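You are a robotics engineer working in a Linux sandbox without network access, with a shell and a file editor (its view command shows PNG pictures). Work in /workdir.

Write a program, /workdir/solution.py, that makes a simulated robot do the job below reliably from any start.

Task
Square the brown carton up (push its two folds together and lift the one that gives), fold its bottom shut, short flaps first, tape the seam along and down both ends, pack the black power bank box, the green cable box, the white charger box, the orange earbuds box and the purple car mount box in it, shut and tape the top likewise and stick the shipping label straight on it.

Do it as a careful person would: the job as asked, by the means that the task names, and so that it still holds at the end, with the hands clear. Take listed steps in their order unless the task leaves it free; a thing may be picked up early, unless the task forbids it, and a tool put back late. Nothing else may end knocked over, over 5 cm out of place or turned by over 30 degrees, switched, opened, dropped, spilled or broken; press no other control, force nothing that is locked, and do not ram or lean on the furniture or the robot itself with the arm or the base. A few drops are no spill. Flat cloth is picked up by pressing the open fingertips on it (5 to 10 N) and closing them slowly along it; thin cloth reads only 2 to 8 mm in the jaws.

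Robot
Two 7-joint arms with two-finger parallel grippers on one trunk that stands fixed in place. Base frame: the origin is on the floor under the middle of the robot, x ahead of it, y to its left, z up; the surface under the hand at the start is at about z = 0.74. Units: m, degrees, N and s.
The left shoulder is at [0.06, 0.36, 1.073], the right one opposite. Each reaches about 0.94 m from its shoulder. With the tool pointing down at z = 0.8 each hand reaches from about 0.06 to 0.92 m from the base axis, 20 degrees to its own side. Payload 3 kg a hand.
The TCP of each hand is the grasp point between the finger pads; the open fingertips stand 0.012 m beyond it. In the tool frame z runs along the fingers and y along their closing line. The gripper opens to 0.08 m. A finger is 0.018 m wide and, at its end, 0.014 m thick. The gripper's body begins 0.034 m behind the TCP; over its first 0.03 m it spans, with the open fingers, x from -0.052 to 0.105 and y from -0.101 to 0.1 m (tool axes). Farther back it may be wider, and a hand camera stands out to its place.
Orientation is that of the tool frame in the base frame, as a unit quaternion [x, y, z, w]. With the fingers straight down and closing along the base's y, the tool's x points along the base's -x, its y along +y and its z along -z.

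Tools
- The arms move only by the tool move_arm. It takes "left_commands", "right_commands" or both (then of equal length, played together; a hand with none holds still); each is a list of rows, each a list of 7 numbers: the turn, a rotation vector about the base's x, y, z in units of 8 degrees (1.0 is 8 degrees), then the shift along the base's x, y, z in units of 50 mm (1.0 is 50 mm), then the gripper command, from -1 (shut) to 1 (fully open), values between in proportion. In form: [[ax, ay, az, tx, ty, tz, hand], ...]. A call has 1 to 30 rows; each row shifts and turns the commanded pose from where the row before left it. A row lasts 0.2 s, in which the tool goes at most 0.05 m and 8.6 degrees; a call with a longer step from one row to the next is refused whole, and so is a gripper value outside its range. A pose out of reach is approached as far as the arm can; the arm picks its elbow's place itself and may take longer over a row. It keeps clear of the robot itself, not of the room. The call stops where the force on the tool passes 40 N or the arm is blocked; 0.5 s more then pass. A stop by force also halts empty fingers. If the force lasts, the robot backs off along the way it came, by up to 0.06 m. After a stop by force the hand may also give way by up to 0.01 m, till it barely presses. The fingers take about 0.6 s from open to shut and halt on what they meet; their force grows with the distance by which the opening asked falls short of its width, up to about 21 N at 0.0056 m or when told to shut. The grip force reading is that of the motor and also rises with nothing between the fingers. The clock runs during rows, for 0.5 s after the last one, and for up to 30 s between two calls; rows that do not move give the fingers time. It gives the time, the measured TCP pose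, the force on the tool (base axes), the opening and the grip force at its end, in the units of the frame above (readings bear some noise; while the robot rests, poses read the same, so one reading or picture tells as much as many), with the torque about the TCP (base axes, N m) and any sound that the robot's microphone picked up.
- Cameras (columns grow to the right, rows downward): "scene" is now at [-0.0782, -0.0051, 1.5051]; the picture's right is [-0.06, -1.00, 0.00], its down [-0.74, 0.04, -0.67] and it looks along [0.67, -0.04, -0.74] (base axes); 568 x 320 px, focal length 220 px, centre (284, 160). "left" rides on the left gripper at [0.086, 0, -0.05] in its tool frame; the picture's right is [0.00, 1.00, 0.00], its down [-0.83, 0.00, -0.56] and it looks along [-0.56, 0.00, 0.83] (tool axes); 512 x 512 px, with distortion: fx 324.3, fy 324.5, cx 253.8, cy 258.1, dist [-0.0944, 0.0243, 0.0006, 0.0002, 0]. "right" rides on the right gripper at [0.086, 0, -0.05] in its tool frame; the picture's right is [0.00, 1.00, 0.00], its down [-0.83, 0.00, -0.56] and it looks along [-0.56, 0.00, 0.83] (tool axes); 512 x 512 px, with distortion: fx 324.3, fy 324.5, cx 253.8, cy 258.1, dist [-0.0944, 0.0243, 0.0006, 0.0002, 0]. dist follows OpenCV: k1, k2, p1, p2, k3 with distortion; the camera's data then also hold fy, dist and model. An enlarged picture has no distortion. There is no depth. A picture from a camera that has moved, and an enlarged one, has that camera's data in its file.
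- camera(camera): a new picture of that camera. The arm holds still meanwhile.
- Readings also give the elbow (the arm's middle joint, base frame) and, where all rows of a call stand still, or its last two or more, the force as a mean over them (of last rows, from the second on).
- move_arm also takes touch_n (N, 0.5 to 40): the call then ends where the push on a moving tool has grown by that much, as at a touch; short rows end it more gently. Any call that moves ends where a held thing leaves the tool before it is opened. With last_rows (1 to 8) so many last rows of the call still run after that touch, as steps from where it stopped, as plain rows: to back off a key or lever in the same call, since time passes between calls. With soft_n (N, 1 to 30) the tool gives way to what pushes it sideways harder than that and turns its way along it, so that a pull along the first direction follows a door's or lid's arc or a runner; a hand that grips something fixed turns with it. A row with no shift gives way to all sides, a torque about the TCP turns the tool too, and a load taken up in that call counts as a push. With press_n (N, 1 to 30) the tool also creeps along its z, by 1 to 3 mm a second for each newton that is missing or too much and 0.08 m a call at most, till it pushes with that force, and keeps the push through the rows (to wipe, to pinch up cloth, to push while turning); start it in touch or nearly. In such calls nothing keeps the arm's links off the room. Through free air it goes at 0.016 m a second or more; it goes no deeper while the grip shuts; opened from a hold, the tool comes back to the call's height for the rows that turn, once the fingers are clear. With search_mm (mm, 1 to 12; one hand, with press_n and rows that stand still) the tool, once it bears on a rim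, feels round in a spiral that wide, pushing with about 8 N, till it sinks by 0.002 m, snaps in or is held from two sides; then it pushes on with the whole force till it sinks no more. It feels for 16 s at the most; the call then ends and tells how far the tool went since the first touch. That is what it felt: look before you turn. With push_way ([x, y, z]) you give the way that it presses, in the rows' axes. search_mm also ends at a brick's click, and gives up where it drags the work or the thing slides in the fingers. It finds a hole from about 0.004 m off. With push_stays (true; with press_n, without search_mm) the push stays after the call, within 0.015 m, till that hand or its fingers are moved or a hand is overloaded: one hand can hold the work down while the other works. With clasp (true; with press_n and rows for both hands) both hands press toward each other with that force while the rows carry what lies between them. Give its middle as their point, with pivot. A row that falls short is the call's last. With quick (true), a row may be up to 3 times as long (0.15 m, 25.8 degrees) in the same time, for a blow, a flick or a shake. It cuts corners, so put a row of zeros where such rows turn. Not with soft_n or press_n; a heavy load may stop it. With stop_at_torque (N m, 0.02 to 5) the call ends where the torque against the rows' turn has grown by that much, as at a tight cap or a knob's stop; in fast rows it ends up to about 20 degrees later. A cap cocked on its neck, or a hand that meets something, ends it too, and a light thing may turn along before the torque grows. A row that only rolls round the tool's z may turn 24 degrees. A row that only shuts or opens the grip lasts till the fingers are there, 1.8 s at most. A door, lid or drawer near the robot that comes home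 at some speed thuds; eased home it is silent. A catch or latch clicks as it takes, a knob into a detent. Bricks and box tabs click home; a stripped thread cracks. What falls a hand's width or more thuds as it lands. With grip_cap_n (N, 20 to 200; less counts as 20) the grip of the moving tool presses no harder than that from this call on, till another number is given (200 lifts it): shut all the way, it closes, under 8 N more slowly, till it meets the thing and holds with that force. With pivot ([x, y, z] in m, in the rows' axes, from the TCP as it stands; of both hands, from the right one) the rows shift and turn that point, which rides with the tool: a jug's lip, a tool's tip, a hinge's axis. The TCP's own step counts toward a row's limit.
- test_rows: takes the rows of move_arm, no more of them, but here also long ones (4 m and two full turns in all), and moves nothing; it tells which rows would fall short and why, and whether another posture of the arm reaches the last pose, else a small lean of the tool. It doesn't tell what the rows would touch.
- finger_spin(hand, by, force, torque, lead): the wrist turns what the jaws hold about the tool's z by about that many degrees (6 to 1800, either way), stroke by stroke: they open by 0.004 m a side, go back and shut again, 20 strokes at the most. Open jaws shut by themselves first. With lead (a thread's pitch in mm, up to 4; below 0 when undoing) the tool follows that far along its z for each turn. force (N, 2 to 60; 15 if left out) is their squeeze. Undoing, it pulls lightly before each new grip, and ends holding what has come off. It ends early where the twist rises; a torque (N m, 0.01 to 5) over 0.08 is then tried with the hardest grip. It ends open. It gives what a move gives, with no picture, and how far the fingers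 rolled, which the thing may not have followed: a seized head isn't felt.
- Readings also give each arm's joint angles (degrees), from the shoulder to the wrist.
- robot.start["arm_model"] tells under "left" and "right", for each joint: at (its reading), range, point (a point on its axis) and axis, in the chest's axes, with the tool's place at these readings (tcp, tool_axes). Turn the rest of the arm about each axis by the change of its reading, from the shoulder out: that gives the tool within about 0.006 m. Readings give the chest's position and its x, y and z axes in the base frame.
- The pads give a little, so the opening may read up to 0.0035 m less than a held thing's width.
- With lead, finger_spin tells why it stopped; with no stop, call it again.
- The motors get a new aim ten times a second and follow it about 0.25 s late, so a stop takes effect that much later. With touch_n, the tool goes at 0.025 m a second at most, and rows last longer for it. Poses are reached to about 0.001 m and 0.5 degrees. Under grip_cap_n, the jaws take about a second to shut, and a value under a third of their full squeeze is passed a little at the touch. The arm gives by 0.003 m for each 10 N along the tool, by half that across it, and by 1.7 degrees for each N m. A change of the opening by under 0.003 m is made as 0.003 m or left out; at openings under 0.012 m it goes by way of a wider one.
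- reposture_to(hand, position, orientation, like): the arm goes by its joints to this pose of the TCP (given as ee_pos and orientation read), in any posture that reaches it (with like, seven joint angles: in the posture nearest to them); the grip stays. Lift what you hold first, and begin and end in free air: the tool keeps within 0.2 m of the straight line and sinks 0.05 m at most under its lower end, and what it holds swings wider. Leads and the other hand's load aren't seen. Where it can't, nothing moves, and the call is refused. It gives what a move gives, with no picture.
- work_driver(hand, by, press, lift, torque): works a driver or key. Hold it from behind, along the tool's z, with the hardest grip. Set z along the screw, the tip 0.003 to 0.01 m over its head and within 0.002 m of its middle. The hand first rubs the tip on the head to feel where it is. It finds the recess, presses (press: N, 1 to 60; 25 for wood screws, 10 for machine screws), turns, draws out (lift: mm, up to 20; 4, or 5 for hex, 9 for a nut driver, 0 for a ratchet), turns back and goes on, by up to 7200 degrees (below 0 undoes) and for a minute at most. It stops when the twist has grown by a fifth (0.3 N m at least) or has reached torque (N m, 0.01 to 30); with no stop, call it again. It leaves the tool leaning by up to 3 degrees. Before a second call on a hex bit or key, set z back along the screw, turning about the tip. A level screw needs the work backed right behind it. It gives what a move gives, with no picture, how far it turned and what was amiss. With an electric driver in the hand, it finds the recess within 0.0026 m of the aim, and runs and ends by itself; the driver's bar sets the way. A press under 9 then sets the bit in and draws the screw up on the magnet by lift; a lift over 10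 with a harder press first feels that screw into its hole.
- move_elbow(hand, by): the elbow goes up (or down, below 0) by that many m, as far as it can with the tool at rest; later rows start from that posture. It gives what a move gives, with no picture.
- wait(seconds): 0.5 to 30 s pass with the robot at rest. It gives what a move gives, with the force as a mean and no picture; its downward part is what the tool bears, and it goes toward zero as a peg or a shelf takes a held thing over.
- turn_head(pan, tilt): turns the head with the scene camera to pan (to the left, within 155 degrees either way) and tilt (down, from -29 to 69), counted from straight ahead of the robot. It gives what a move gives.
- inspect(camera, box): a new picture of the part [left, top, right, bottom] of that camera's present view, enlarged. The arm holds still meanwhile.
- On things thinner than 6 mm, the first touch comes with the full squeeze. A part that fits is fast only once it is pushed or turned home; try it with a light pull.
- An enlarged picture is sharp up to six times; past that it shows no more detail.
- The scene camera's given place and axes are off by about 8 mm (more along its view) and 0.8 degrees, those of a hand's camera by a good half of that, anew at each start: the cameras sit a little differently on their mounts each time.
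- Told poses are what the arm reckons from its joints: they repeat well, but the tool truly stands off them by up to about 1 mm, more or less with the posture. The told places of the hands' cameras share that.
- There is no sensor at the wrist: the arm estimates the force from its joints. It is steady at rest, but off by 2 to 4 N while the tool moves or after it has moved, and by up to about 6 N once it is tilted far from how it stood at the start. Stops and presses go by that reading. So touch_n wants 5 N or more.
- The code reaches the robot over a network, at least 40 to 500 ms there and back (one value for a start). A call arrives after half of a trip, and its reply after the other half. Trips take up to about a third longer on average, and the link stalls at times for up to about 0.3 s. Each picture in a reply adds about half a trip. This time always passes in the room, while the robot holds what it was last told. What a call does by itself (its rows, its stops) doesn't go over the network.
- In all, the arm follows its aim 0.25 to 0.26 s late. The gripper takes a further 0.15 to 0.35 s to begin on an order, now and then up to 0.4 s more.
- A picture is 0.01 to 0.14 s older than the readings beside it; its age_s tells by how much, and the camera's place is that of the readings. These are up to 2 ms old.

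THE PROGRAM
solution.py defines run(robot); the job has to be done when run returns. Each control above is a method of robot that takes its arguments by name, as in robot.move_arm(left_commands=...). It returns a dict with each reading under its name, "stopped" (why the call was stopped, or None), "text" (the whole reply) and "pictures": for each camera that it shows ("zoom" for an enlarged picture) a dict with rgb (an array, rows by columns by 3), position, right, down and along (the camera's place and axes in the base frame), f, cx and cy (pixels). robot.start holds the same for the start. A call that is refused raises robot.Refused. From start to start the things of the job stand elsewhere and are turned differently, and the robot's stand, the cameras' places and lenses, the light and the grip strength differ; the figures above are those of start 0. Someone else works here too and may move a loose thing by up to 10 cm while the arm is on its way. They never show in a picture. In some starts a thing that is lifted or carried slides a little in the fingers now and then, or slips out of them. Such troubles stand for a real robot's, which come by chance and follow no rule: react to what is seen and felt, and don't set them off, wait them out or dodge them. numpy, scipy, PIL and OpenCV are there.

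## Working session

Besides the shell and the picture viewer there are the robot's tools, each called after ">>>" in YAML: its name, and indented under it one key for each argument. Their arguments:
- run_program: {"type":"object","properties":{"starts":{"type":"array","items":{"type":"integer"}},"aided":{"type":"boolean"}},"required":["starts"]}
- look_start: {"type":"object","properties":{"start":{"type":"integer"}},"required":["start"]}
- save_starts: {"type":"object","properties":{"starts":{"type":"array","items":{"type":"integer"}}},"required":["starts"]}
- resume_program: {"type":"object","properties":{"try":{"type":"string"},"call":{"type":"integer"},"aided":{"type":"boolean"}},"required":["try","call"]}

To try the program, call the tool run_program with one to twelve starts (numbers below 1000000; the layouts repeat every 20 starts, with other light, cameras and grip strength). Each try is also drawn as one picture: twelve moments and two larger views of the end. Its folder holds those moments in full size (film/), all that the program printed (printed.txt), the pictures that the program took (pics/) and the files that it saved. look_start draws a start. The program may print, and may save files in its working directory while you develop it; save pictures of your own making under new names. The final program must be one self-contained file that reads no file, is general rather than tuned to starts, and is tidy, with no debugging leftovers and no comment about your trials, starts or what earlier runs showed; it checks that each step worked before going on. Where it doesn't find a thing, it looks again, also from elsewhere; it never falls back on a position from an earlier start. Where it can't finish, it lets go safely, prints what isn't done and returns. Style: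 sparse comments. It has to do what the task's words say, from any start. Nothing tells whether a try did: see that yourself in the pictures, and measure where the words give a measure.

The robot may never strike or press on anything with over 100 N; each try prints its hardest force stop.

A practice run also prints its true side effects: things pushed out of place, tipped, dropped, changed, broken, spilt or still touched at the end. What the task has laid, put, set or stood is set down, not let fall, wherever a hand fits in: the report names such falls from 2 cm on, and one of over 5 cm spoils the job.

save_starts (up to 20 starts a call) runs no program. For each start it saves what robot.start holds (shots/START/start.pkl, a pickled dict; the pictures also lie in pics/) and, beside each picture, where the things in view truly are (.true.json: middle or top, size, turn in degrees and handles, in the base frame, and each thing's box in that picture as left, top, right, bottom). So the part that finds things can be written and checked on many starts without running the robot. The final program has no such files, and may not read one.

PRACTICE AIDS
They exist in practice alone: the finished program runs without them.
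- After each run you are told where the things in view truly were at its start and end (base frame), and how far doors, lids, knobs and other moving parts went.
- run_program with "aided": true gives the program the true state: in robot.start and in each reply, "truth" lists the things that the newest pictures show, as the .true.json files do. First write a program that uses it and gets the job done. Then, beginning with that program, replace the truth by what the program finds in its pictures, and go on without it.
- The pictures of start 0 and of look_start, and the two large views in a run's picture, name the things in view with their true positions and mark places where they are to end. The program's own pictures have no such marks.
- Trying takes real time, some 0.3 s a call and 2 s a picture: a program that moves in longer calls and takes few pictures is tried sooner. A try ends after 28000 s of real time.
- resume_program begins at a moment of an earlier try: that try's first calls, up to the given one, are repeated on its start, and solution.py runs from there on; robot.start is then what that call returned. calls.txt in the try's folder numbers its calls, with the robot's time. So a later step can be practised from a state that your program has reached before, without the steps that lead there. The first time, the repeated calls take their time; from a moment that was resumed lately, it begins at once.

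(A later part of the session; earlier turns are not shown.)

```bash
cd /workdir; sed -n 1,380p dev/p2_vision.py
```

```text
from p1_core import *

TABLE = 0.74
END, SIDE, HINGE, TOP = 0.1138, 0.0787, 0.077, 0.0025
ROLLER = np.array([0.1415, -0.0505, 0])
BOXES = {'black power bank box': (0.056, 0.1, 0.028), 'green cable box': (0.042, 0.1, 0.024),
         'white charger box': (0.052, 0.07, 0.034), 'orange earbuds box': (0.052, 0.052, 0.03),
         'purple car mount box': (0.05, 0.062, 0.034)}
CAMERAS = (*HANDS, 'scene')
# log green, log red over green, log blue over green; and their spreads
COLOURS = {'black': ((4.2, 0.02, 0), (0.6, 0.1, 0.1)), 'green': ((4.9, -0.6, -0.36), (0.7, 0.3, 0.2)),
           'white': ((5.5, 0.02, -0.02), (0.25, 0.07, 0.07)), 'orange': ((4.9, 0.52, -0.95), (0.7, 0.18, 0.3)),
           'purple': ((4.6, 0.38, 0.3), (0.7, 0.2, 0.16)), 'red': ((4.4, 0.8, -0.06), (0.7, 0.25, 0.12)),
           'brown': ((4.9, 0.23, -0.3), (0.4, 0.08, 0.09)), 'blue': ((5.1, -0.08, 0.06), (0.4, 0.06, 0.06))}


class View:
    """A picture with its camera's place; fix is the shift and turn by which the camera sits off its mount."""

    def __init__(self, camera, picture, fix=np.zeros(6), screens=()):
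        self.camera, self.rgb, self.screens = camera, picture['rgb'], list(screens)
        self.size = np.array(self.rgb.shape[1::-1])
        self.f = np.array([picture['f'], picture.get('fy') or picture['f']])
        self.centre = np.array([picture['cx'], picture['cy']]) - 0.5
        self.dist = np.zeros(5) if picture.get('dist') is None else np.array(picture['dist'], float)
        self.told = pose(picture['position'], np.column_stack([picture[k] for k in ('right', 'down', 'along')]))
        self.log = cv2.GaussianBlur(np.log(self.rgb.astype(np.float32) + 12), (0, 0), 0.7)
        self.mend(fix)

    def mend(self, fix):
        self.pose = self.told @ pose(fix[:3], Rotation.from_rotvec(fix[3:]).as_matrix())
        self.origin = self.pose[:3, 3]

    def pixels(self, points):
        """Where points show; those far out of the picture get a place outside it."""
        x, y, z = np.moveaxis((points - self.origin) @ self.pose[:3, :3], -1, 0)
        x, y = np.clip([x, y] / np.maximum(z, 1e-4), -1.7, 1.7)
        (k1, k2, p1, p2, _), r = self.dist, x * x + y * y
        s = 1 + r * (k1 + r * k2)
        return np.stack([x * s + 2 * p1 * x * y + p2 * (r + 2 * x * x), y * s + 2 * p2 * x * y + p1 * (r + 2 * y * y)], -1) * self.f + self.centre

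    def rays(self, pixels):
        xy = cv2.undistortPoints(((pixels - self.centre) / self.f)[:, None], np.eye(3), self.dist)[:, 0]
        return unit(np.c_[xy, np.ones(len(xy))])

    def shows(self, pixels, margin=2):
        return ((pixels > margin) & (pixels < self.size - 1 - margin)).all(-1)

    def sample(self, pixels):
        """Log colours at pixels (rows, columns, 2); not a number outside the picture."""
        return cv2.remap(self.log, pixels.astype(np.float32), None, cv2.INTER_LINEAR, borderValue=(np.nan,) * 3)


def calibrate(views):
    """How each camera sits off its mount: rays to features that two views share have to meet."""
    def features(view):
        found, looks = sift.detectAndCompute(cv2.cvtColor(view.rgb, cv2.COLOR_RGB2GRAY), None)
        if len(found) < 8:
            return np.zeros((2, 3)), np.zeros((2, 128))
        return view.rays(np.array([k.pt for k in found])), np.sqrt(looks / looks.sum(1, keepdims=True))

    def meet(a, ra, b, rb):
        n, d = np.cross(ra, rb), b - a
        s = np.sum(n * n, 1) + 1e-12
        ta, tb = (np.sum(np.cross(d, r) * n, 1) / s for r in (rb, ra))
        return np.sum(d * n, 1) / np.sqrt(s) / (np.hypot(ta, tb) + 1e-9), ta, tb

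    def placed(poses, index, rays):
        return poses[index, :3, 3], np.einsum('nij,nj->ni', poses[index, :3, :3], rays)

    def misses(x):
        for view in views:
            view.mend(x.reshape(3, 6)[CAMERAS.index(view.camera)])
        poses = np.array([view.pose for view in views])
        return meet(*placed(poses, first, ra), *placed(poses, second, rb))[0]

    sift, pairs = cv2.SIFT_create(1200, contrastThreshold=0.015, enable_precise_upscale=True), []
    seen = [features(view) for view in views]
    for i, j in combinations(range(len(views)), 2):
        A, B, alike = views[i].told, views[j].told, seen[i][1] @ seen[j][1].T
        best, top = alike.argmax(1), np.partition(alike, -2)[:, -2:]
        ok = (alike.argmax(0)[best] == np.arange(len(best))) & (1 - top[:, 1] < 0.7 * (1 - top[:, 0]))
        ra, rb = seen[i][0][ok], seen[j][0][best[ok]]
        miss, ta, tb = meet(A[:3, 3], ra @ A[:3, :3].T, B[:3, 3], rb @ B[:3, :3].T)
        ok = (abs(miss) < 0.03) & (np.minimum(ta, tb) > 0.17) & (ta < 2)
        if apart(A, B)[0] > 0.04 and ok.sum() >= 6:
            pairs += [(i, j, a, b, min(1, 5 / np.sqrt(ok.sum()))) for a, b in zip(ra[ok], rb[ok])]
    if len(pairs) < 200:
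        raise Stuck('the cameras share too little to be calibrated')
    first, second, ra, rb, weight = map(np.array, zip(*pairs))
    x, spread = np.zeros(18), np.repeat([0.003, 0.005, 0.003, 0.005, 0.006, 0.009], 3)
    for scale in (0.01, 0.004, 0.002, 0.0015):
        def costs(x):
            e = misses(x) / scale
            return np.r_[weight * np.sign(e) * np.sqrt(np.log1p(e * e)), x / spread]
        x = least_squares(costs, x, x_scale=spread, max_nfev=8).x
    misses(x)
    return dict(zip(CAMERAS, x.reshape(3, 6)))


# ---- models: lists of prisms, each a pose and a shape (corners counterclockwise, half the height)

def prism(T, corners, z, x=0, y=0):
    return T @ pose([x, y, sum(z) / 2]), (corners, (z[1] - z[0]) / 2)


def block(T, x, y, z):
    a, b = (x[1] - x[0]) / 2, (y[1] - y[0]) / 2
    return prism(T, ((a, b), (-a, b), (-a, -b), (a, -b)), z, sum(x) / 2, sum(y) / 2)


def disc(T, x, y, radius, z):
    angles = np.linspace(0, 360, 16 if radius > 0.02 else 8, endpoint=False)
    return prism(T, tuple(zip(radius * cosd(angles), radius * sind(angles))), z, x, y)


@lru_cache(maxsize=500)
def outline(shape):
    """A prism's edges in short pieces, and the normals and offsets of its faces."""
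    corners, h = np.array(shape[0]), shape[1]
    after = np.roll(corners, -1, 0)
    lines = [((*p, z), (*q, z)) for p, q in zip(corners, after) for z in {h, -h}]
    lines += [((*p, -h), (*p, h)) for p in corners if len(corners) == 4]
    pieces = []
    for p, q in np.array(lines):
        if norm(q - p) > 0.007:
            marks = np.linspace(p, q, int(norm(q - p) / 0.025) + 2)
            pieces += zip(marks, marks[1:])
    normals = np.cross(unit(np.c_[after - corners, np.zeros(len(corners))]), Z)
    return np.array(pieces), np.vstack([normals, Z, -Z]), np.r_[np.sum(normals[:, :2] * corners, 1), h, h]


def pieces_of(solids):
    return np.concatenate([at(T, outline(shape)[0]) for T, shape in solids])


def hidden(origin, points, solids):
    covered, reach = np.zeros(len(points), bool), norm(points - origin, axis=1)
    for T, shape in solids:
        _, normals, offsets = outline(shape)
        normals = normals @ T[:3, :3].T
        rate = unit(origin - points) @ normals.T
        t = (offsets - (points - T[:3, 3]) @ normals.T) / np.where(rate == 0, 1e-9, rate)
        enter, leave = np.where(rate < 0, t, 0).max(1), np.where(rate < 0, np.inf, t).min(1)
        covered |= np.minimum(leave, reach) - np.maximum(enter, 0) > 0.001
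    return covered


def clearance(points, solids):
    return min((at(inv(T), points) @ outline(shape)[1].T - outline(shape)[2]).max(-1).min() for T, shape in solids)


def panel(T, length, inset, upper, lower):
    """A wall of the carton with its flaps; T is at its upper rim, with x outward."""
    thick, wide = (-0.0018, 0.0018), (0.0025 - length / 2, length / 2 - 0.0025)
    return [block(T, thick, (-length / 2, length / 2), (inset - 0.101, -inset)),
            block(T @ pose(-inset * Z, turn(Y, -upper)), thick, wide, (0, 0.0755)),
            block(T @ pose((inset - 0.101) * Z, turn(Y, lower)), thick, wide, (-0.0755, 0))]


def carton_model(K, shear, flaps, lower):
    """The flaps are the left, right, near and far one; lower is the fold of those underneath."""
    across = 0.0767 * np.array([-sind(shear), cosd(shear), 0])
    walls = ((across, 90, 0.2215, 0), (-across, -90, 0.2215, 0),
             (-0.1115 * X, 180 + shear, 0.151, 0.004), (0.1115 * X, shear, 0.151, 0.004))
    return [solid for (p, yaw, length, inset), flap in zip(walls, flaps)
            for solid in panel(K @ flat(*p, yaw), length, inset, flap, lower)]


def blank_model(C, opened=0):
    """The flat carton; once it has been worked on, it stays open by some degrees."""
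    rise = 0.0745 * np.array([0, -cosd(opened), sind(opened)])
    walls = ((0, 0.0018, 0), (-0.1115, 0.0042, 1), (0, 0.0108, 2), (0.1105, 0.008, 1))
    return [solid for y, z, k in walls for solid in panel(C @ pose([0.0505, y, z] + k * rise, turn(X, -opened * (k == 1)) @ turn(Y, 90)),
                                                          *((0.149, 0.004) if k == 1 else (0.2215, 0)), 0, 0)]


def gun_model(G):
    return [block(G, (-0.1525, -0.0235), (-0.027, -0.006), (-0.015, 0.015)), disc(G, 0.036, 0.0095, 0.0535, (-0.023, 0.025)),
            disc(G, 0.036, 0.0095, 0.037, (0.025, 0.0255)), disc(G, *ROLLER[:2], 0.012, (-0.025, 0.026))]


def fallen_gun_model(G):
    """The gun with the side plate that it usually lies on."""
    return gun_model(G) + [prism(G, ((-0.037, -0.032), (0.147, -0.052), (0.072, 0.0245), (-0.037, 0.0245)), (-0.0275, -0.0255))]


def slab(T, size):
    """A block whose top has its middle at T."""
    return block(T, (-size[1] / 2, size[1] / 2), (-size[0] / 2, size[0] / 2), (-size[2], 0))


def box_model(B, size):
    """A box, and the patterned band at the near end of its top."""
    return [slab(B, size), slab(B @ pose(-0.43 * size[1] * X), (size[0], 0.14 * size[1], 0))]


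def label_model(L, bend):
    """The outline of a label that hangs from its near end."""
    def across(T):
        return block(T, (0, 1e-5), (-0.038, 0.038), (0, 0))

    T = L @ pose(-0.057 * X)
    lines = [across(T)]
    for share in (0, 0.2, 0.41, 0.2, 0.13, 0.06):
        T = T @ pose(R=turn(Y, bend * share))
        lines += [block(T, (0, 0.019), (y, y + 1e-5), (0, 0)) for y in (-0.038, 0.038)]
        T = T @ pose(0.019 * X)
    return lines + [across(T)]


def hand_model(T, gap):
    fingers = [block(T @ pose(s * gap / 2 * Y, turn(Z, 90 - 90 * s)), (-0.011, 0.011), (0, wide), z)
               for s in SIDES for wide, z in ((0.017, (-0.012, 0.013)), (0.028, (-0.04, -0.012)))]
    return fingers + [block(T, (-0.033, 0.028), (-0.103, 0.103), (-0.11, -0.034)), disc(T, 0, 0, 0.055, (-0.3, -0.11))]


def arm_model(arm, joints, T, gap):
    points = arm.chain(joints)[1]
    return hand_model(T, gap) + [disc(pose(p, aim(q - p, [0.3, 0.5, 0.8])), 0, 0, 0.075, (-0.05, round(norm(q - p), 2) + 0.05))
                                 for p, q in ((points[1], points[3]), (points[3], points[5]))]


def moved(T, p):
    return T @ flat(p[0], p[1], 0, p[2])


# ---- fitting

def edges_near(views, model, p, spans, reach):
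    """For each piece of edge in sight: the picture's contrast across it, and the pixels it shifts with each parameter."""
    solids = model(p)
    ends = pieces_of(solids)
    middles = np.array([ends.mean(1)] + [pieces_of(model(p + 0.01 * step)).mean(1) for step in np.diag(spans)])
    found = []
    for view in views:
        pixels = view.pixels(ends)
        along = pixels[:, 1] - pixels[:, 0]
        ok = view.shows(pixels).all(1) & (norm(along, axis=1) > 3.5)
        ok[ok] = ~hidden(view.origin, middles[0, ok], solids + view.screens)
        if ok.any():
            normals, shifts = unit(along[ok]) @ [[0, 1], [-1, 0]], view.pixels(middles[:, ok])
            spots = view.pixels(np.linspace(*ends[ok].swapaxes(0, 1), 8, axis=1)[:, 1:-1])
            found.append((view, spots, normals, 100 * np.einsum('kni,ni->nk', shifts[1:] - shifts[0], normals)))
    if not found:
        return np.zeros((0, 3)), np.zeros((0, len(p)))
    slopes = np.concatenate([f[3] for f in found])
    radius = int(min(70, 5 + reach * np.percentile(norm(slopes, axis=1), 90)))
    steps, contrast = np.arange(-radius - 1, radius + 2), []
    for view, spots, normals, _ in found:
        line = spots[:, :, None] + normals[:, None, None] * steps[:, None]
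        colours = view.sample(line.reshape(len(line), -1, 2)).reshape(*line.shape[:3], 3).mean(1)
        contrast.append(np.nan_to_num(norm(colours[:, 2:] - colours[:, :-2], axis=-1)))
    return np.concatenate(contrast), slopes


def fit(views, model, guess, spans, reaches=(1, 0.35, 0, 0)):
    """Moves a model's edges onto those in the views, within spans of the guess. Gives also the share that met one."""
    guess, spans = np.array(guess, float), np.array(spans, float)
    u, n, share = np.zeros(len(guess)), len(guess), 0
    for reach in reaches:
        contrast, slopes = edges_near(views, model, guess + u * spans, spans, reach)
        if len(slopes) < 4:
            return guess, 0
        rows, t = np.arange(len(slopes)), np.arange(contrast.shape[1]) - contrast.shape[1] // 2
        before, after = np.roll(contrast, 1, 1), np.roll(contrast, -1, 1)
        peaks = contrast ** 2 / (contrast ** 2 + 0.1 ** 2) * ((contrast >= before) & (contrast > after))
        peaks[:, [0, -1]] = 0
        step = np.zeros(n)
        if reach:
            # try a grid of poses, then each joint of the model by itself
            ramp = t / (2.5 + 0.3 * reach * norm(slopes, axis=1))[:, None]
            near = np.maximum(np.maximum.accumulate(peaks + ramp, 1) - ramp, np.maximum.accumulate((peaks - ramp)[:, ::-1], 1)[:, ::-1] + ramp)
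            grid = np.array(list(product(np.linspace(-1, 1, 9), repeat=min(n, 3)))) @ np.eye(n)[:3]
            for moves in [grid] + [np.outer(np.linspace(-1, 1, 17), axis) for axis in np.eye(n)[3:]] + [0.25 * grid]:
                tries = step + reach * moves
                index = np.clip(np.rint(tries @ slopes.T).astype(int) - t[0], 0, len(t) - 1)
                step = tries[np.argmax(np.maximum(near[rows, index], 0).sum(1) - 0.5 * np.sum((u + tries) ** 2, 1))]
        else:
            exact = t + 0.5 * (after - before) / np.maximum(2 * contrast - before - after, 1e-6)
            for width in (3, 2, 1.5):
                pull = peaks * np.exp(-0.5 * ((exact - (slopes @ step)[:, None]) / width) ** 2)
                weight, goal = pull.max(1), exact[rows, pull.argmax(1)]
                step = np.linalg.solve(slopes.T * weight @ slopes + 4 * np.eye(n), slopes.T @ (weight * goal) - 4 * u)
            share = weight.mean()
        u += step
    return guess + u * spans, share


def search(views, model, guess, spans, rings=1, merit=lambda solids: 0):
    """The best fit from a grid of guesses over the first two parameters, and its score."""
    def scored(start, *reaches):
        p, share = fit(views, model, start, spans, *reaches)
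        return p, share + merit(model(p))

    grid = np.array(list(product(range(-rings, rings + 1), repeat=2))) @ np.diag(spans)[:2] * 1.25
    return scored(max((scored(guess + offset) for offset in grid), key=lambda f: f[1])[0], (0.35, 0, 0))


def standing_out(views, solid):
    """How well a block's outline parts one even ground from other colours inside it."""
    (T, (base, height)), scores = solid, []
    for view in views:
        rims = []
        for margin in (0.005, -0.004):
            corners = view.pixels(at(T, np.array(list(product(SIDES, repeat=3))) * [*np.add(base[0], margin), height]))
            hull = cv2.convexHull(corners.astype(np.float32))[:, 0]
            spots = np.concatenate([np.linspace(p, q, int(norm(q - p) / 3) + 1) for p, q in zip(hull, np.roll(hull, 1, 0))])
            rims.append(tones(view.sample(spots[None])[0]))
        if not np.isnan(rims[0]).any() and not hidden(view.origin, T[None, :3, 3], view.screens)[0]:
            outer, inner = (np.exp(-0.5 * np.sum(((rim - np.median(rims[0], 0)) / [0.35, 0.06, 0.06]) ** 2, 1)) for rim in rims)
            scores.append(outer.mean() - inner.mean())
    return np.mean(scores) if scores else 0


class Plan:
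    """A part of the table as seen from above, for things of one height: the median of all views."""
    CELL = 0.0025

    def __init__(self, views, z, xs, ys):
        self.z, self.corner, layers = z, np.array([xs[0], ys[0]]), []
        coarse = [int(np.ptp(r) / self.CELL / 4) + 1 for r in (xs, ys)]
        grid = np.dstack(np.meshgrid(*[np.arange(n) * 4 + 1.5 for n in coarse])) * self.CELL + self.corner
        points = np.dstack([grid, np.full(grid.shape[:2], z)])
        for view in views:
            pixels = view.pixels(points).astype(np.float32)
            pixels[hidden(view.origin, points.reshape(-1, 3), view.screens).reshape(grid.shape[:2])] = np.nan
            layers.append(view.sample(np.nan_to_num(cv2.resize(pixels, None, fx=4, fy=4), nan=-9)))
        layers = np.sort(layers, 0)
        count = np.sum(~np.isnan(layers), 0)[None]
        self.log = sum(np.take_along_axis(layers, k // 2, 0)[0] for k in (count - 1, count)) / 2

    @staticmethod
    def edges(image, axis, along):
        """How plain an edge is that lies across that axis, over a stretch of along."""
        rise = np.nan_to_num(np.roll(image, 1, axis) - np.roll(image, -1, axis))[..., :3]
        rise = cv2.transform(cv2.blur(rise, np.minimum(along, 9)) ** 2, np.ones((1, 3)))
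        return cv2.blur(cv2.dilate(rise / (rise + 0.1 ** 2), None), along)

    def front(self):
        """The x of the plainest edge that runs from side to side."""
        rise = norm(np.nan_to_num(self.log[:, 4:] - self.log[:, :-4]), axis=-1)
        return self.corner[0] + self.CELL * (2 + np.argmax(np.percentile(rise, 35, axis=0)))

    def find(self, size, yaws, colour, keep=3):
        """The likeliest poses of a rectangle, by its edges and its colour."""
        (w, l), whole, found = np.rint(np.array(size[:2]) / self.CELL).astype(int), np.array(self.log.shape[1::-1]), []
        image = np.dstack([self.log, np.nan_to_num(likeness(self.log, colour))])
        for yaw in yaws:
            R = turn(Z, yaw)[:2, :2]
            box = np.ceil(abs(R.T) @ whole).astype(int)
            M = np.c_[R, whole / 2 - R @ box / 2]
            turned = cv2.warpAffine(image, M, box, flags=cv2.INTER_LINEAR | cv2.WARP_INVERSE_MAP, borderValue=(np.nan,) * 3 + (0,))
            inside, around = (cv2.boxFilter(turned[..., 3], -1, (l + k, w + k), normalize=False) for k in (0, 8))
            score = 4 * (inside / (l * w) - (around - inside) / (8 * (l + w + 8)))
            for axis, along, half in ((1, (1, w), l // 2), (0, (l, 1), w // 2)):
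                side = self.edges(turned, axis, along)
                score += np.roll(side, half, axis) + np.roll(side, -half, axis)
            for _ in range(keep):
                _, best, _, spot = cv2.minMaxLoc(score)
                found.append((best, flat(*(M @ [*spot, 1] * self.CELL + self.corner), self.z, yaw)))
                cv2.circle(score, spot, 6, 0, -1)
        kept = []
        for _, T in sorted(found, key=lambda f: -f[0]):
            if len(kept) < keep and not any(close(T, other, 0.015, 20) for other in kept):
                kept.append(T)
        return kept


def tones(log):
    r, g, b = np.moveaxis(log, -1, 0)
    return np.stack([g, r - g, b - g], -1)


def likeness(log, colour):
    """How near log colours are to a colour, from 0 to 1."""
    middle, spread = np.array(COLOURS[colour], np.float32)
    return np.exp(-0.5 * np.sum(((tones(log) - middle) / spread) ** 2, -1))
```

```bash
cd /workdir; sed -n 381,684p dev/p2_vision.py
```

```text
def colour_share(views, points, colour):
    """The share of points that show a colour, in the view that shows the most."""
    return max(np.mean((likeness(view.sample(view.pixels(points[None]))[0], colour) > 0.2) & ~hidden(view.origin, points, view.screens))
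               for view in views)


def across_seam(view, K, x, z):
    """The colours on a line that crosses the seam's at x, z."""
    middle = np.array([x, 0, z])
    if hidden(view.origin, at(K, [middle]), view.screens + [slab(K, (2 * SIDE, 2 * END - 0.004, 0.1))])[0]:
        return np.zeros((51, 3))
    points = middle + np.linspace(-0.004, 0.004, 7)[:, None, None] * (X if z > 0 else Z) + np.linspace(-0.05, 0.05, 51)[:, None] * Y
    return view.sample(view.pixels(at(K, points))).mean(0)


def tape_edges(row):
    """The contrast of two edges a tape's width apart."""
    step = np.nan_to_num(norm(row[4:] + row[3:-1] - row[1:-3] - row[:-4], axis=1)) / 2
    return max(np.minimum(step[:-k], step[k:]).max() for k in (23, 24, 25))


class Thing:
    """Something on the table: a coloured rectangle at some height gives guesses, its model the exact place."""
    SPANS = (0.012, 0.008, 4)

    def __init__(self, name, colour, size, z, least, model=None, offsets=(pose(),), yaws=range(-42, 43, 3)):
        self.name, self.colour, self.size, self.z, self.least = name, colour, size, z, least
        self.model, self.offsets, self.yaws = model or (lambda T: [slab(T, size)]), offsets, yaws
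        self.place = self.home = None

    def width(self):
        """What the jaws read when they hold it, and by how much that may vary."""
        return self.size[0], 0.007

    def near(self, views, T, rings=1, **options):
        p, score = search(views, lambda p: self.model(moved(T, p)), np.zeros(3), self.SPANS, rings, **options)
        return moved(T, p), score

    def within(self, views, xs, ys, rings=0):
        guesses = Plan(views, self.z, xs, ys).find(self.size, self.yaws, self.colour)
        return max((self.near(views, T @ offset, rings) for T in guesses for offset in self.offsets), key=lambda f: f[1])

    def take(self, place, score):
        if score < self.least:
            raise Stuck(f'the {self.name} is not in sight')
        self.place = place
        return place

    def register(self, views, xs, ys):
        self.home = self.take(*self.within(views, xs, ys))
        return self.home


class Box(Thing):
    def __init__(self, name, size, mat, banded=True):
        super().__init__(name, name.split()[0], size, mat.z + size[2], 0.85, partial(box_model, size=size) if banded else None,
                         (pose(), flat(0, 0, 0, 180))[:1 + banded], range(-90, 90, 6))
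        self.mat = mat

    def tipped(self):
        w, l, h = self.size
        return [Box(self.name, size, self.mat, False) for size in {(h, l, w), (h, w, l)}]

    def on_mat(self, T):
        return (abs(at(inv(self.mat.place), T[:3, 3])[:2]) < np.divide(self.mat.size[1::-1], 2)).all()

    def near(self, views, T, rings=1):
        T = flat(*T[:2, 3], (self.mat.z if self.on_mat(T) else TABLE) + self.size[2], yaw_of(T))
        return super().near(views, T, rings, merit=lambda solids: standing_out(views, solids[0]))

    def within(self, views, xs, ys, rings=1):
        return super().within(views, xs, ys, rings)


class Blank(Thing):
    def __init__(self):
        super().__init__('flat carton', 'brown', (0.37, 0.253), TABLE + 0.009, 0.37, blank_model, [pose([0, 0.075, -0.009])])

    def near(self, views, T, rings=1):
        fits = [search(views, lambda p: blank_model(moved(T, p), opened), np.zeros(3), self.SPANS, rings) for opened in (0, 3, 5.5, 8)]
        p, score = max(fits, key=lambda f: f[1])
        return moved(T, p), score


class Gun(Thing):
    # roll, pitch and height of the handle: lying properly, upside down, on its roller, and rocked back or forth on its roll
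    RESTS = ((0, 0, 0.029), (180, 0, 0.026), (90, 7, 0.018), (-90, 21, 0.033), (-90, -50, 0.165), (-90, -25, 0.13), (-90, 0, 0.08))

    def __init__(self):
        super().__init__('tape gun', 'red', (0.025, 0.13), TABLE, 0.55, gun_model, yaws=range(-90, 90, 5))

    @staticmethod
    def roll(T):
        return 90 * round(np.arctan2(T[2, 1], T[2, 2]) / np.radians(90))

    def width(self):
        return (0.04, 0.022) if self.roll(self.place) else super().width()

    def near(self, views, T, rings=1):
        def placed(p):
            return pose(T[:3, 3] + p[[0, 1, 3]], turn(Z, p[2]) @ turn(X, p[4]) @ turn(Y, p[5]) @ T[:3, :3])

        def merit(solids):
            handle, hub = at(solids[0][0], np.outer(np.linspace(-0.055, 0.045, 12), X)), solids[1][0][None, :3, 3]
            unseen = all(hidden(view.origin, hub, view.screens)[0] or not view.shows(view.pixels(hub))[0] for view in views)
            return 0.3 * min(0, colour_share(views, handle, 'red') - 0.5) - 0.15 * unseen

        if T[2, 2] > 0.999:
            return super().near(views, T, rings, merit=merit)
        p, score = search(views, lambda p: fallen_gun_model(placed(p)), np.zeros(6), (0.018, 0.018, 7, 0.004, 4, 8), rings, merit)
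        return placed(p), score - 0.08

    def within(self, views, xs, ys, rings=0):
        best = None, -1
        for roll, pitch, height in self.RESTS:
            if best[1] < 0.7:
                guesses = Plan(views, TABLE + height + 0.016, xs, ys).find((0.025, 0.13 * cosd(pitch)), self.yaws, self.colour)
                rest = pose(-0.016 * Z, turn(Y, -pitch) @ turn(X, roll)) @ pose([0.088, 0.0165, 0])
                best = max(best, *(self.near(views, T @ flat(0, 0, 0, yaw) @ rest, rings) for T in guesses for yaw in (0, 180)), key=lambda f: f[1])
        return best


class Eyes(Rig):
    """Knows where things are. K is the carton's frame: at the middle of its upper rim, x along the seam."""
    # x, y, z, yaw and pitch of the left hand; the right one mirrors them
    LOOKOUTS = ((0.38, 0.45, 1.15, 0, 0), (0.58, 0.33, 1.07, 170, 15), (0.55, 0.3, 1.05, 90, 25),
                (0.5, 0.3, 1.05, 45, -15), (0.52, 0.3, 1.05, 0, 25), (0.38, 0.2, 1.15, 0, 0))

    def __init__(self, robot):
        super().__init__(robot)
        self.head, self.fix = View('scene', robot.start['pictures']['scene']), dict.fromkeys(CAMERAS, np.zeros(6))
        self.mat = Thing('mat', 'blue', (0.23, 0.33, 0.008), TABLE + 0.008, 0.5)
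        self.blank, self.gun = Blank(), Gun()
        self.label = Thing('label', 'white', (0.076, 0.114, 0), TABLE + 0.0755, 0.6)
        self.boxes = [Box(name, size, self.mat) for name, size in BOXES.items()]

    def look(self, *hands, centre=None, half=0.17):
        """Views from those hands, and from the head round a centre."""
        pictures = [(h, self.call('camera', camera=h)['pictures'][h]) for h in hands]
        if centre is not None:
            reach = half * self.head.f / norm(centre - self.head.origin) * self.head.size / self.head.size[1]
            middle = np.clip(self.head.pixels(np.array(centre)), 20, self.head.size - 20)
            box = np.clip([middle - reach, middle + reach], 0, self.head.size).astype(int).ravel().tolist()
            pictures.append(('scene', self.call('inspect', camera='scene', box=box)['pictures']['zoom']))
        arms = [s for h in HANDS for s in arm_model(self.arms[h], self.joints(h), self.tcp(h), self.gap(h))]
        return [View(camera, picture, self.fix[camera], arms) for camera, picture in pictures]

    def tour(self, hands, lookouts, up=0):
        views = []
        for x, y, z, yaw, pitch in lookouts:
            self.go(**{h: pose([x, s * y, z + up], turn(Z, -s * yaw) @ turn(Y, pitch) @ DOWN) for h, s in zip(HANDS, SIDES) if h in hands})
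            views += self.look(*hands)
        return views

    def survey(self):
        views = []
        for up in (0, 0.06):
            views += self.tour(HANDS, self.LOOKOUTS[:1], up)
            for centre in ([0.6, 0.25, 0.76], [0.6, -0.25, 0.76], [0.85, 0.05, 0.85]):
                views += self.look(centre=centre, half=0.2 + up)
            views += self.tour(HANDS, self.LOOKOUTS[1:], up)
            try:
                return self.take_stock(views)
            except Stuck:
                if up:
                    raise

    def take_stock(self, views):
        self.fix = calibrate(views)
        M = self.mat.register(views, (0.2, 1), (0, 0.75))
        x, y = M[:2, 3]
        self.edge = Plan(views, TABLE, (max(x - 0.33, 0.25), x - 0.14), (-0.45, 0.5)).front() - 0.002
        xs = self.edge - 0.08, self.edge + 0.45
        self.bound = at(M, [self.edge + 0.12 - x, -self.mat.size[0] / 2, 0])[1]
        self.lane = np.clip(0, self.bound - 0.27, self.bound - 0.21)
        self.blank.register(views, xs, (y - 0.7, y - 0.03))
        self.gun.register(views, xs, (-0.75, y - 0.3))
        self.label.register(views, xs, (-0.8, self.gun.home[1, 3] + 0.05))
        for box in self.boxes:
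            box.register(views, (x - 0.22, x + 0.22), (y - 0.17, y + 0.17))

    def see(self, thing, *hands, half=None):
        """Looks for a thing where it was; if it is not plainly there, round about."""
        x, y, z = thing.place[:3, 3]
        views = self.look(*hands, centre=half and [x, y, z], half=half)
        found = thing.near(views, thing.place)
        if found[1] < 1.2 * thing.least or not close(found[0], thing.place, 0.01, 6):
            views += self.look(centre=[x, y, z], half=0.25)
            reach = 0.13 + max(thing.size)
            found = max(thing.near(views, found[0]), thing.within(views, (x - reach, x + reach), (y - reach, y + reach)), key=lambda f: f[1])
        return thing.take(*found)

    def scan(self, h, centre):
        """Views from several places over a hand's side of the table, and the ranges of x and y that they cover."""
        self.one(h, raised(self.cmd[h], 1.0))
        views = self.tour([h], self.LOOKOUTS[:1]) + self.look(centre=centre, half=0.3) + self.tour([h], self.LOOKOUTS[2:5], 0.03)
        return views, (self.edge - 0.08, self.edge + 0.5), (-0.3, 0.75) if h == 'left' else (-0.8, 0.3)

    def find(self, thing, h):
        with suppress(Stuck):
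            return self.see(thing, h, half=0.17)
        return thing.take(*thing.within(*self.scan(h, thing.place[:3, 3])))

    def is_still_there(self, thing, h):
        T, views = thing.place, self.look(h, centre=thing.place[:3, 3])
        p, share = fit(views, lambda p: thing.model(moved(T, p)), np.zeros(3), (0.008, 0.006, 4))
        return share > 0.48 and close(moved(T, p), T, 0.007, 6)

    def see_tube(self, T):
        """The opened carton lies on a short wall and leans; T is its middle once it is pushed upright."""
        def model(p):
            R = turn(X, p[3]) @ np.column_stack([Z, Y, -X])
            return carton_model(moved(T, p) @ pose([-0.0505, -0.007 - 0.1115 * sind(p[3]), 0.1115 * (cosd(p[3]) - 1)], R), p[3], [0] * 4, 0)

        views = self.look(*HANDS, centre=T[:3, 3])
        for rings in (1, 4):
            p, share = search(views, model, np.array([0, 0, 0, -18]), (0.015, 0.015, 4, 10), rings)
            if share > 0.48:
                return moved(T, p)
        raise Stuck('the carton has not opened to a tube')

    def see_carton(self, *expected, hands=HANDS):
        """Finds the carton; its flaps may stand anywhere between as they were and as expected."""
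        def model(p):
            return carton_model(moved(K, p), p[3], p[4:], 0 if K[2, 3] > TABLE + 0.14 else 90)

        K, spans, expected = self.K, (0.02, 0.02, 6, 3, 12, 12, 12, 12), np.r_[expected, self.flaps[len(expected):]]
        others = [(4 + k, angle) for k, (a, b) in enumerate(zip(self.flaps, expected))
                  for angle in np.linspace(a, b, int(abs(a - b) / 22) + 1, endpoint=False)]
        views, fits = self.look(*hands, centre=K[:3, 3]), []
        for rings in (1, 4):
            p, share = search(views, model, np.r_[0, 0, 0, 0, expected], spans, rings)
            for k, angle in others:
                if abs(angle - p[k]) > 12:
                    other, better = fit(views, model, np.where(np.arange(8) == k, angle, p), np.r_[np.divide(spans[:4], 8), spans[4:]], (1, 0))
                    if better > share + 0.02:
                        p, share = other, better
            fits.append((p, share))
            if rings > 1 or share > 0.53 and norm(p[:2]) < 0.025:
                break
            views += self.look(centre=K[:3, 3], half=0.25)
        p, share = max(fits, key=lambda f: f[1] - 0.05 * (norm(f[0][:2]) > 0.025))
        if share < 0.43:
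            raise Stuck('the carton is not in sight')
        self.K, self.flaps = moved(K, p), list(p[4:])
        return views

    def in_hand(self, droop=None):
        """The TCP in the gun's frame."""
        return pose(self.held, turn(Y, -(self.droop if droop is None else droop)) @ DOWN)

    def see_held_gun(self, sideways=0.005):
        def model(p):
            return gun_model(T @ inv(pose([p[1], p[4] - 0.0165, p[2]], turn(Z, -p[3]) @ turn(Y, -p[0]) @ DOWN)))

        T, (u, _, w) = self.tcp('right'), self.held
        views = self.look('right', centre=(T @ inv(self.in_hand()))[:3, 3], half=0.22)
        fits = [fit(views, model, [droop, u + du, w, 0, 0], (8, 0.008, sideways, 0.7, 0.002))
                for droop in (self.droop, -15, 0, 12, 24) for du in (0, -0.01)]
        p, share = max(fits, key=lambda f: f[1])
        if share < 0.45 or not self.holds('right', 0.022):
            raise Stuck('the tape gun does not sit in the hand')
        self.held, self.droop = np.array([p[1], -0.0165, p[2]]), p[0]

    def see_inside(self, box):
        """How far along the carton its mouth shows a box's colour; None if it shows too little of it."""
        views = self.see_carton(hands=['left'])
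        x, y = np.meshgrid(np.arange(-0.1, 0.1, 0.0025), np.arange(-0.06, 0.07, 0.0025))
        points = at(self.K, np.dstack([x, y, np.full_like(x, -0.05)]))
        shown = max((x[likeness(view.sample(view.pixels(points)), box.colour) > 0.3] for view in views), key=len)
        return np.median(shown) if len(shown) * 0.0025 ** 2 > 0.18 * box.size[0] * box.size[1] else None

    def see_tape(self):
        """Whether the flaps stay shut, and whether tape shows at each of some spots along the seam and down the ends."""
        self.flaps[:2] = 50, 50
        views = self.see_carton(90, 90)
        along = [(x, 0.003) for x in np.linspace(-0.105, 0.105, 22)]
        rows = [across_seam(views[2], self.K, *spot) for spot in along[2:-2]]
        if any(row[20:31].mean() < min(row[:6].mean(), row[-6:].mean()) - 0.45 for row in rows):
            self.flaps[:2] = np.minimum(self.flaps[:2], 55)
            return False, [False]
        self.flaps = [90] * 4
        self.go(self.K @ pose([0.095, 0.12, 0.08], aim(-Z, X + 0.7 * Y)), over=self.K[2, 3] + 0.16)
        views += self.look('left')
        self.park('left')
        return True, [max(tape_edges(across_seam(view, self.K, *spot)) for view in views) > 0.075
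                      for spot in [*along, *product((-END, END), (-0.015, -0.033)), (-END, -0.047)]]

    def see_held_label(self, S):
        """How the label hangs off the place S that it is meant for."""
        def model(p):
            return label_model(S @ flat(p[0], p[1], p[4], p[2]) @ pose(R=turn(X, p[5])), p[3])

        views = self.look('left', centre=S[:3, 3], half=0.12)
        p, share = max((search(views, model, np.array([0, 0, yaw, 21, 0.044, -16.5]), (0.005, 0.005, 5, 4, 0.002, 2))
                        for yaw in (0, -10, 10)), key=lambda f: f[1])
        if share < 0.55:
            raise Stuck('the label is not in the hand')
        return flat(p[0], p[1], 0, p[2]) if share > 0.78 else pose()

    def see_stuck_label(self, S):
        T, share = self.label.near(self.look('left', centre=S[:3, 3], half=0.12), S)
        if share < 0.55 or not close(T, S, 0.02, 8):
            raise Stuck('the label does not lie straight on the carton')
```

```bash
cd /workdir; for s in 182 184 186 183; do echo "=== $s"; grep -n '!!' runs/097_start$s/log.txt | cut -c1-220 | head -40; tail -3 runs/097_start$s/printed.txt | cut -c1-200; done
```

```text
=== 182
88:   !! take_gun Stuck('stopped in row 5 (right hand): the held thing left the tool; the commanded pose is now the measured one') 
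108:   !! DRILL slip right [ 0.832 -0.171  0.982] 0.0
110:   !! take_gun Stuck('drill') 
123:   !! start_over Stuck('the tape gun is not in sight') 
135:   !! start_over Stuck('the tape gun is not in sight') 
Trying again: drill
Trying again: the tape gun is not in sight
Stopped: the tape gun is not in sight. Not done: drill.
=== 184
90:   !! DRILL slip right [ 0.703 -0.203  0.969] 0.0
92:   !! take_gun Stuck('drill') 
98:   saw tape [0.721,-0.199] -142 s0.68 !! moved 0.056 178
108:   still tape [0.72,-0.2] -143 s0.65 err [-1,0] 0.0 t176 !! no
135:   !! take_gun Stuck('the tape gun is not in sight') 
147:   !! start_over Stuck('the tape gun is not in sight') 
159:   !! start_over Stuck('the tape gun is not in sight') 
Trying again: the tape gun is not in sight
Trying again: the tape gun is not in sight
Stopped: the tape gun is not in sight. Not done: drill.
=== 186
91:   !! DRILL slip right [ 0.853 -0.167  0.978] 0.0
93:   !! take_gun Stuck('drill') 
106:   !! start_over Stuck('the tape gun is not in sight') 
118:   !! start_over Stuck('the tape gun is not in sight') 
123:   saw tape [0.84,-0.137] 173 s0.61 !! moved 0.169 152
144:   saw tape [0.692,-0.199] -6 s0.82 err [2,0] -0.4 t0 !! moved 0.022 17
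158:   !! drill holds the gun
168:   !! drill end tape [0.698,-0.228] 14 s0.74 err [0,-1] -0.4 t0 [0.007 3.183]
179:   !! #205 heard thud
180:   !! DRILL slip right [ 0.654 -0.21   0.939] 0.0
182:   !! take_gun Stuck('drill') 
188:   saw tape [0.697,-0.226] -23 s0.83 !! moved 0.004 36
205:   !! drill holds the gun
215:   !! drill end tape [0.688,-0.228] 10 s0.77 err [0,0] 0.0 t0 [0.011 0.433]
228:   !! DRILL slip right [ 0.684 -0.192  0.967] 0.0
230:   !! take_gun Stuck('drill') 
236:   saw tape [0.91,-0.271] -102 s0.75 !! moved 0.225 176
243:   !! take_gun Stuck('row 18 (row 18: the arm is stretched; short by 0.023 m and 4.0 degrees)') 
259:   !! take_gun Stuck('row 18 (row 18: the arm is stretched; short by 0.019 m and 2.0 degrees)') 
275:   !! take_gun Stuck('row 18 (row 18: the arm is stretched; short by 0.021 m and 4.0 degrees)') 
Trying again: row 18 (row 18: the arm is stretched; short by 0.023 m and 4.0 degrees)
Trying again: row 18 (row 18: the arm is stretched; short by 0.019 m and 2.0 degrees)
Stopped: row 18 (row 18: the arm is stretched; short by 0.021 m and 4.0 degrees). Not done: drill.
=== 183
88:   !! DRILL slip right [ 0.742 -0.283  0.974] 0.0
90:   !! take_gun Stuck('drill') 
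96:   saw tape [0.63,-0.242] 163 s0.76 !! moved 0.147 169
118:   saw tape [0.572,-0.394] -13 s0.83 err [1,-2] -0.2 t0 !! moved 0.032 27
132:   !! drill holds the gun
142:   !! drill end tape [0.6,-0.376] 15 s0.76 err [-1,-1] 0.2 t0 [0.006 1.355]
157:   !! drill holds the gun
159:   !! DRILL slip right [ 0.728 -0.29   0.948] 0.0
187:   !! drill end tape [0.624,-0.212] -111 s0.66 [  0.162 125.071]
192:   !! take_gun Stuck('stopped in row 22 (right hand): the force on the tool passed its limit at 40 N (the readings are from after the stop); the commanded pose is now the measured one') 
223:   !! take_gun Stuck('stopped in row 22 (right hand): the force on the tool passed its limit at 41 N (the readings are from after the stop); the commanded pose is now the measured one') 
235:   !! take_gun Stuck('stopped in row 22 (right hand): the force on the tool passed its limit at 40 N (the readings are from after the stop); the commanded pose is now the measured one') 
247:   !! take_gun Stuck('stopped in row 22 (right hand): the force on the tool passed its limit at 42 N (the readings are from after the stop); the commanded pose is now the measured one') 
Trying again: stopped in row 22 (right hand): the force on the tool passed its limit at 41 N (the readings are from after the stop); the commanded pose is now the measured one
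Trying again: stopped in row 22 (right hand): the force on the tool passed its limit at 40 N (the readings are from after the stop); the commanded pose is now the measured one
Stopped: stopped in row 22 (right hand): the force on the tool passed its limit at 42 N (the readings are from after the stop); the commanded pose is now the measured one. Not done: drill.
```

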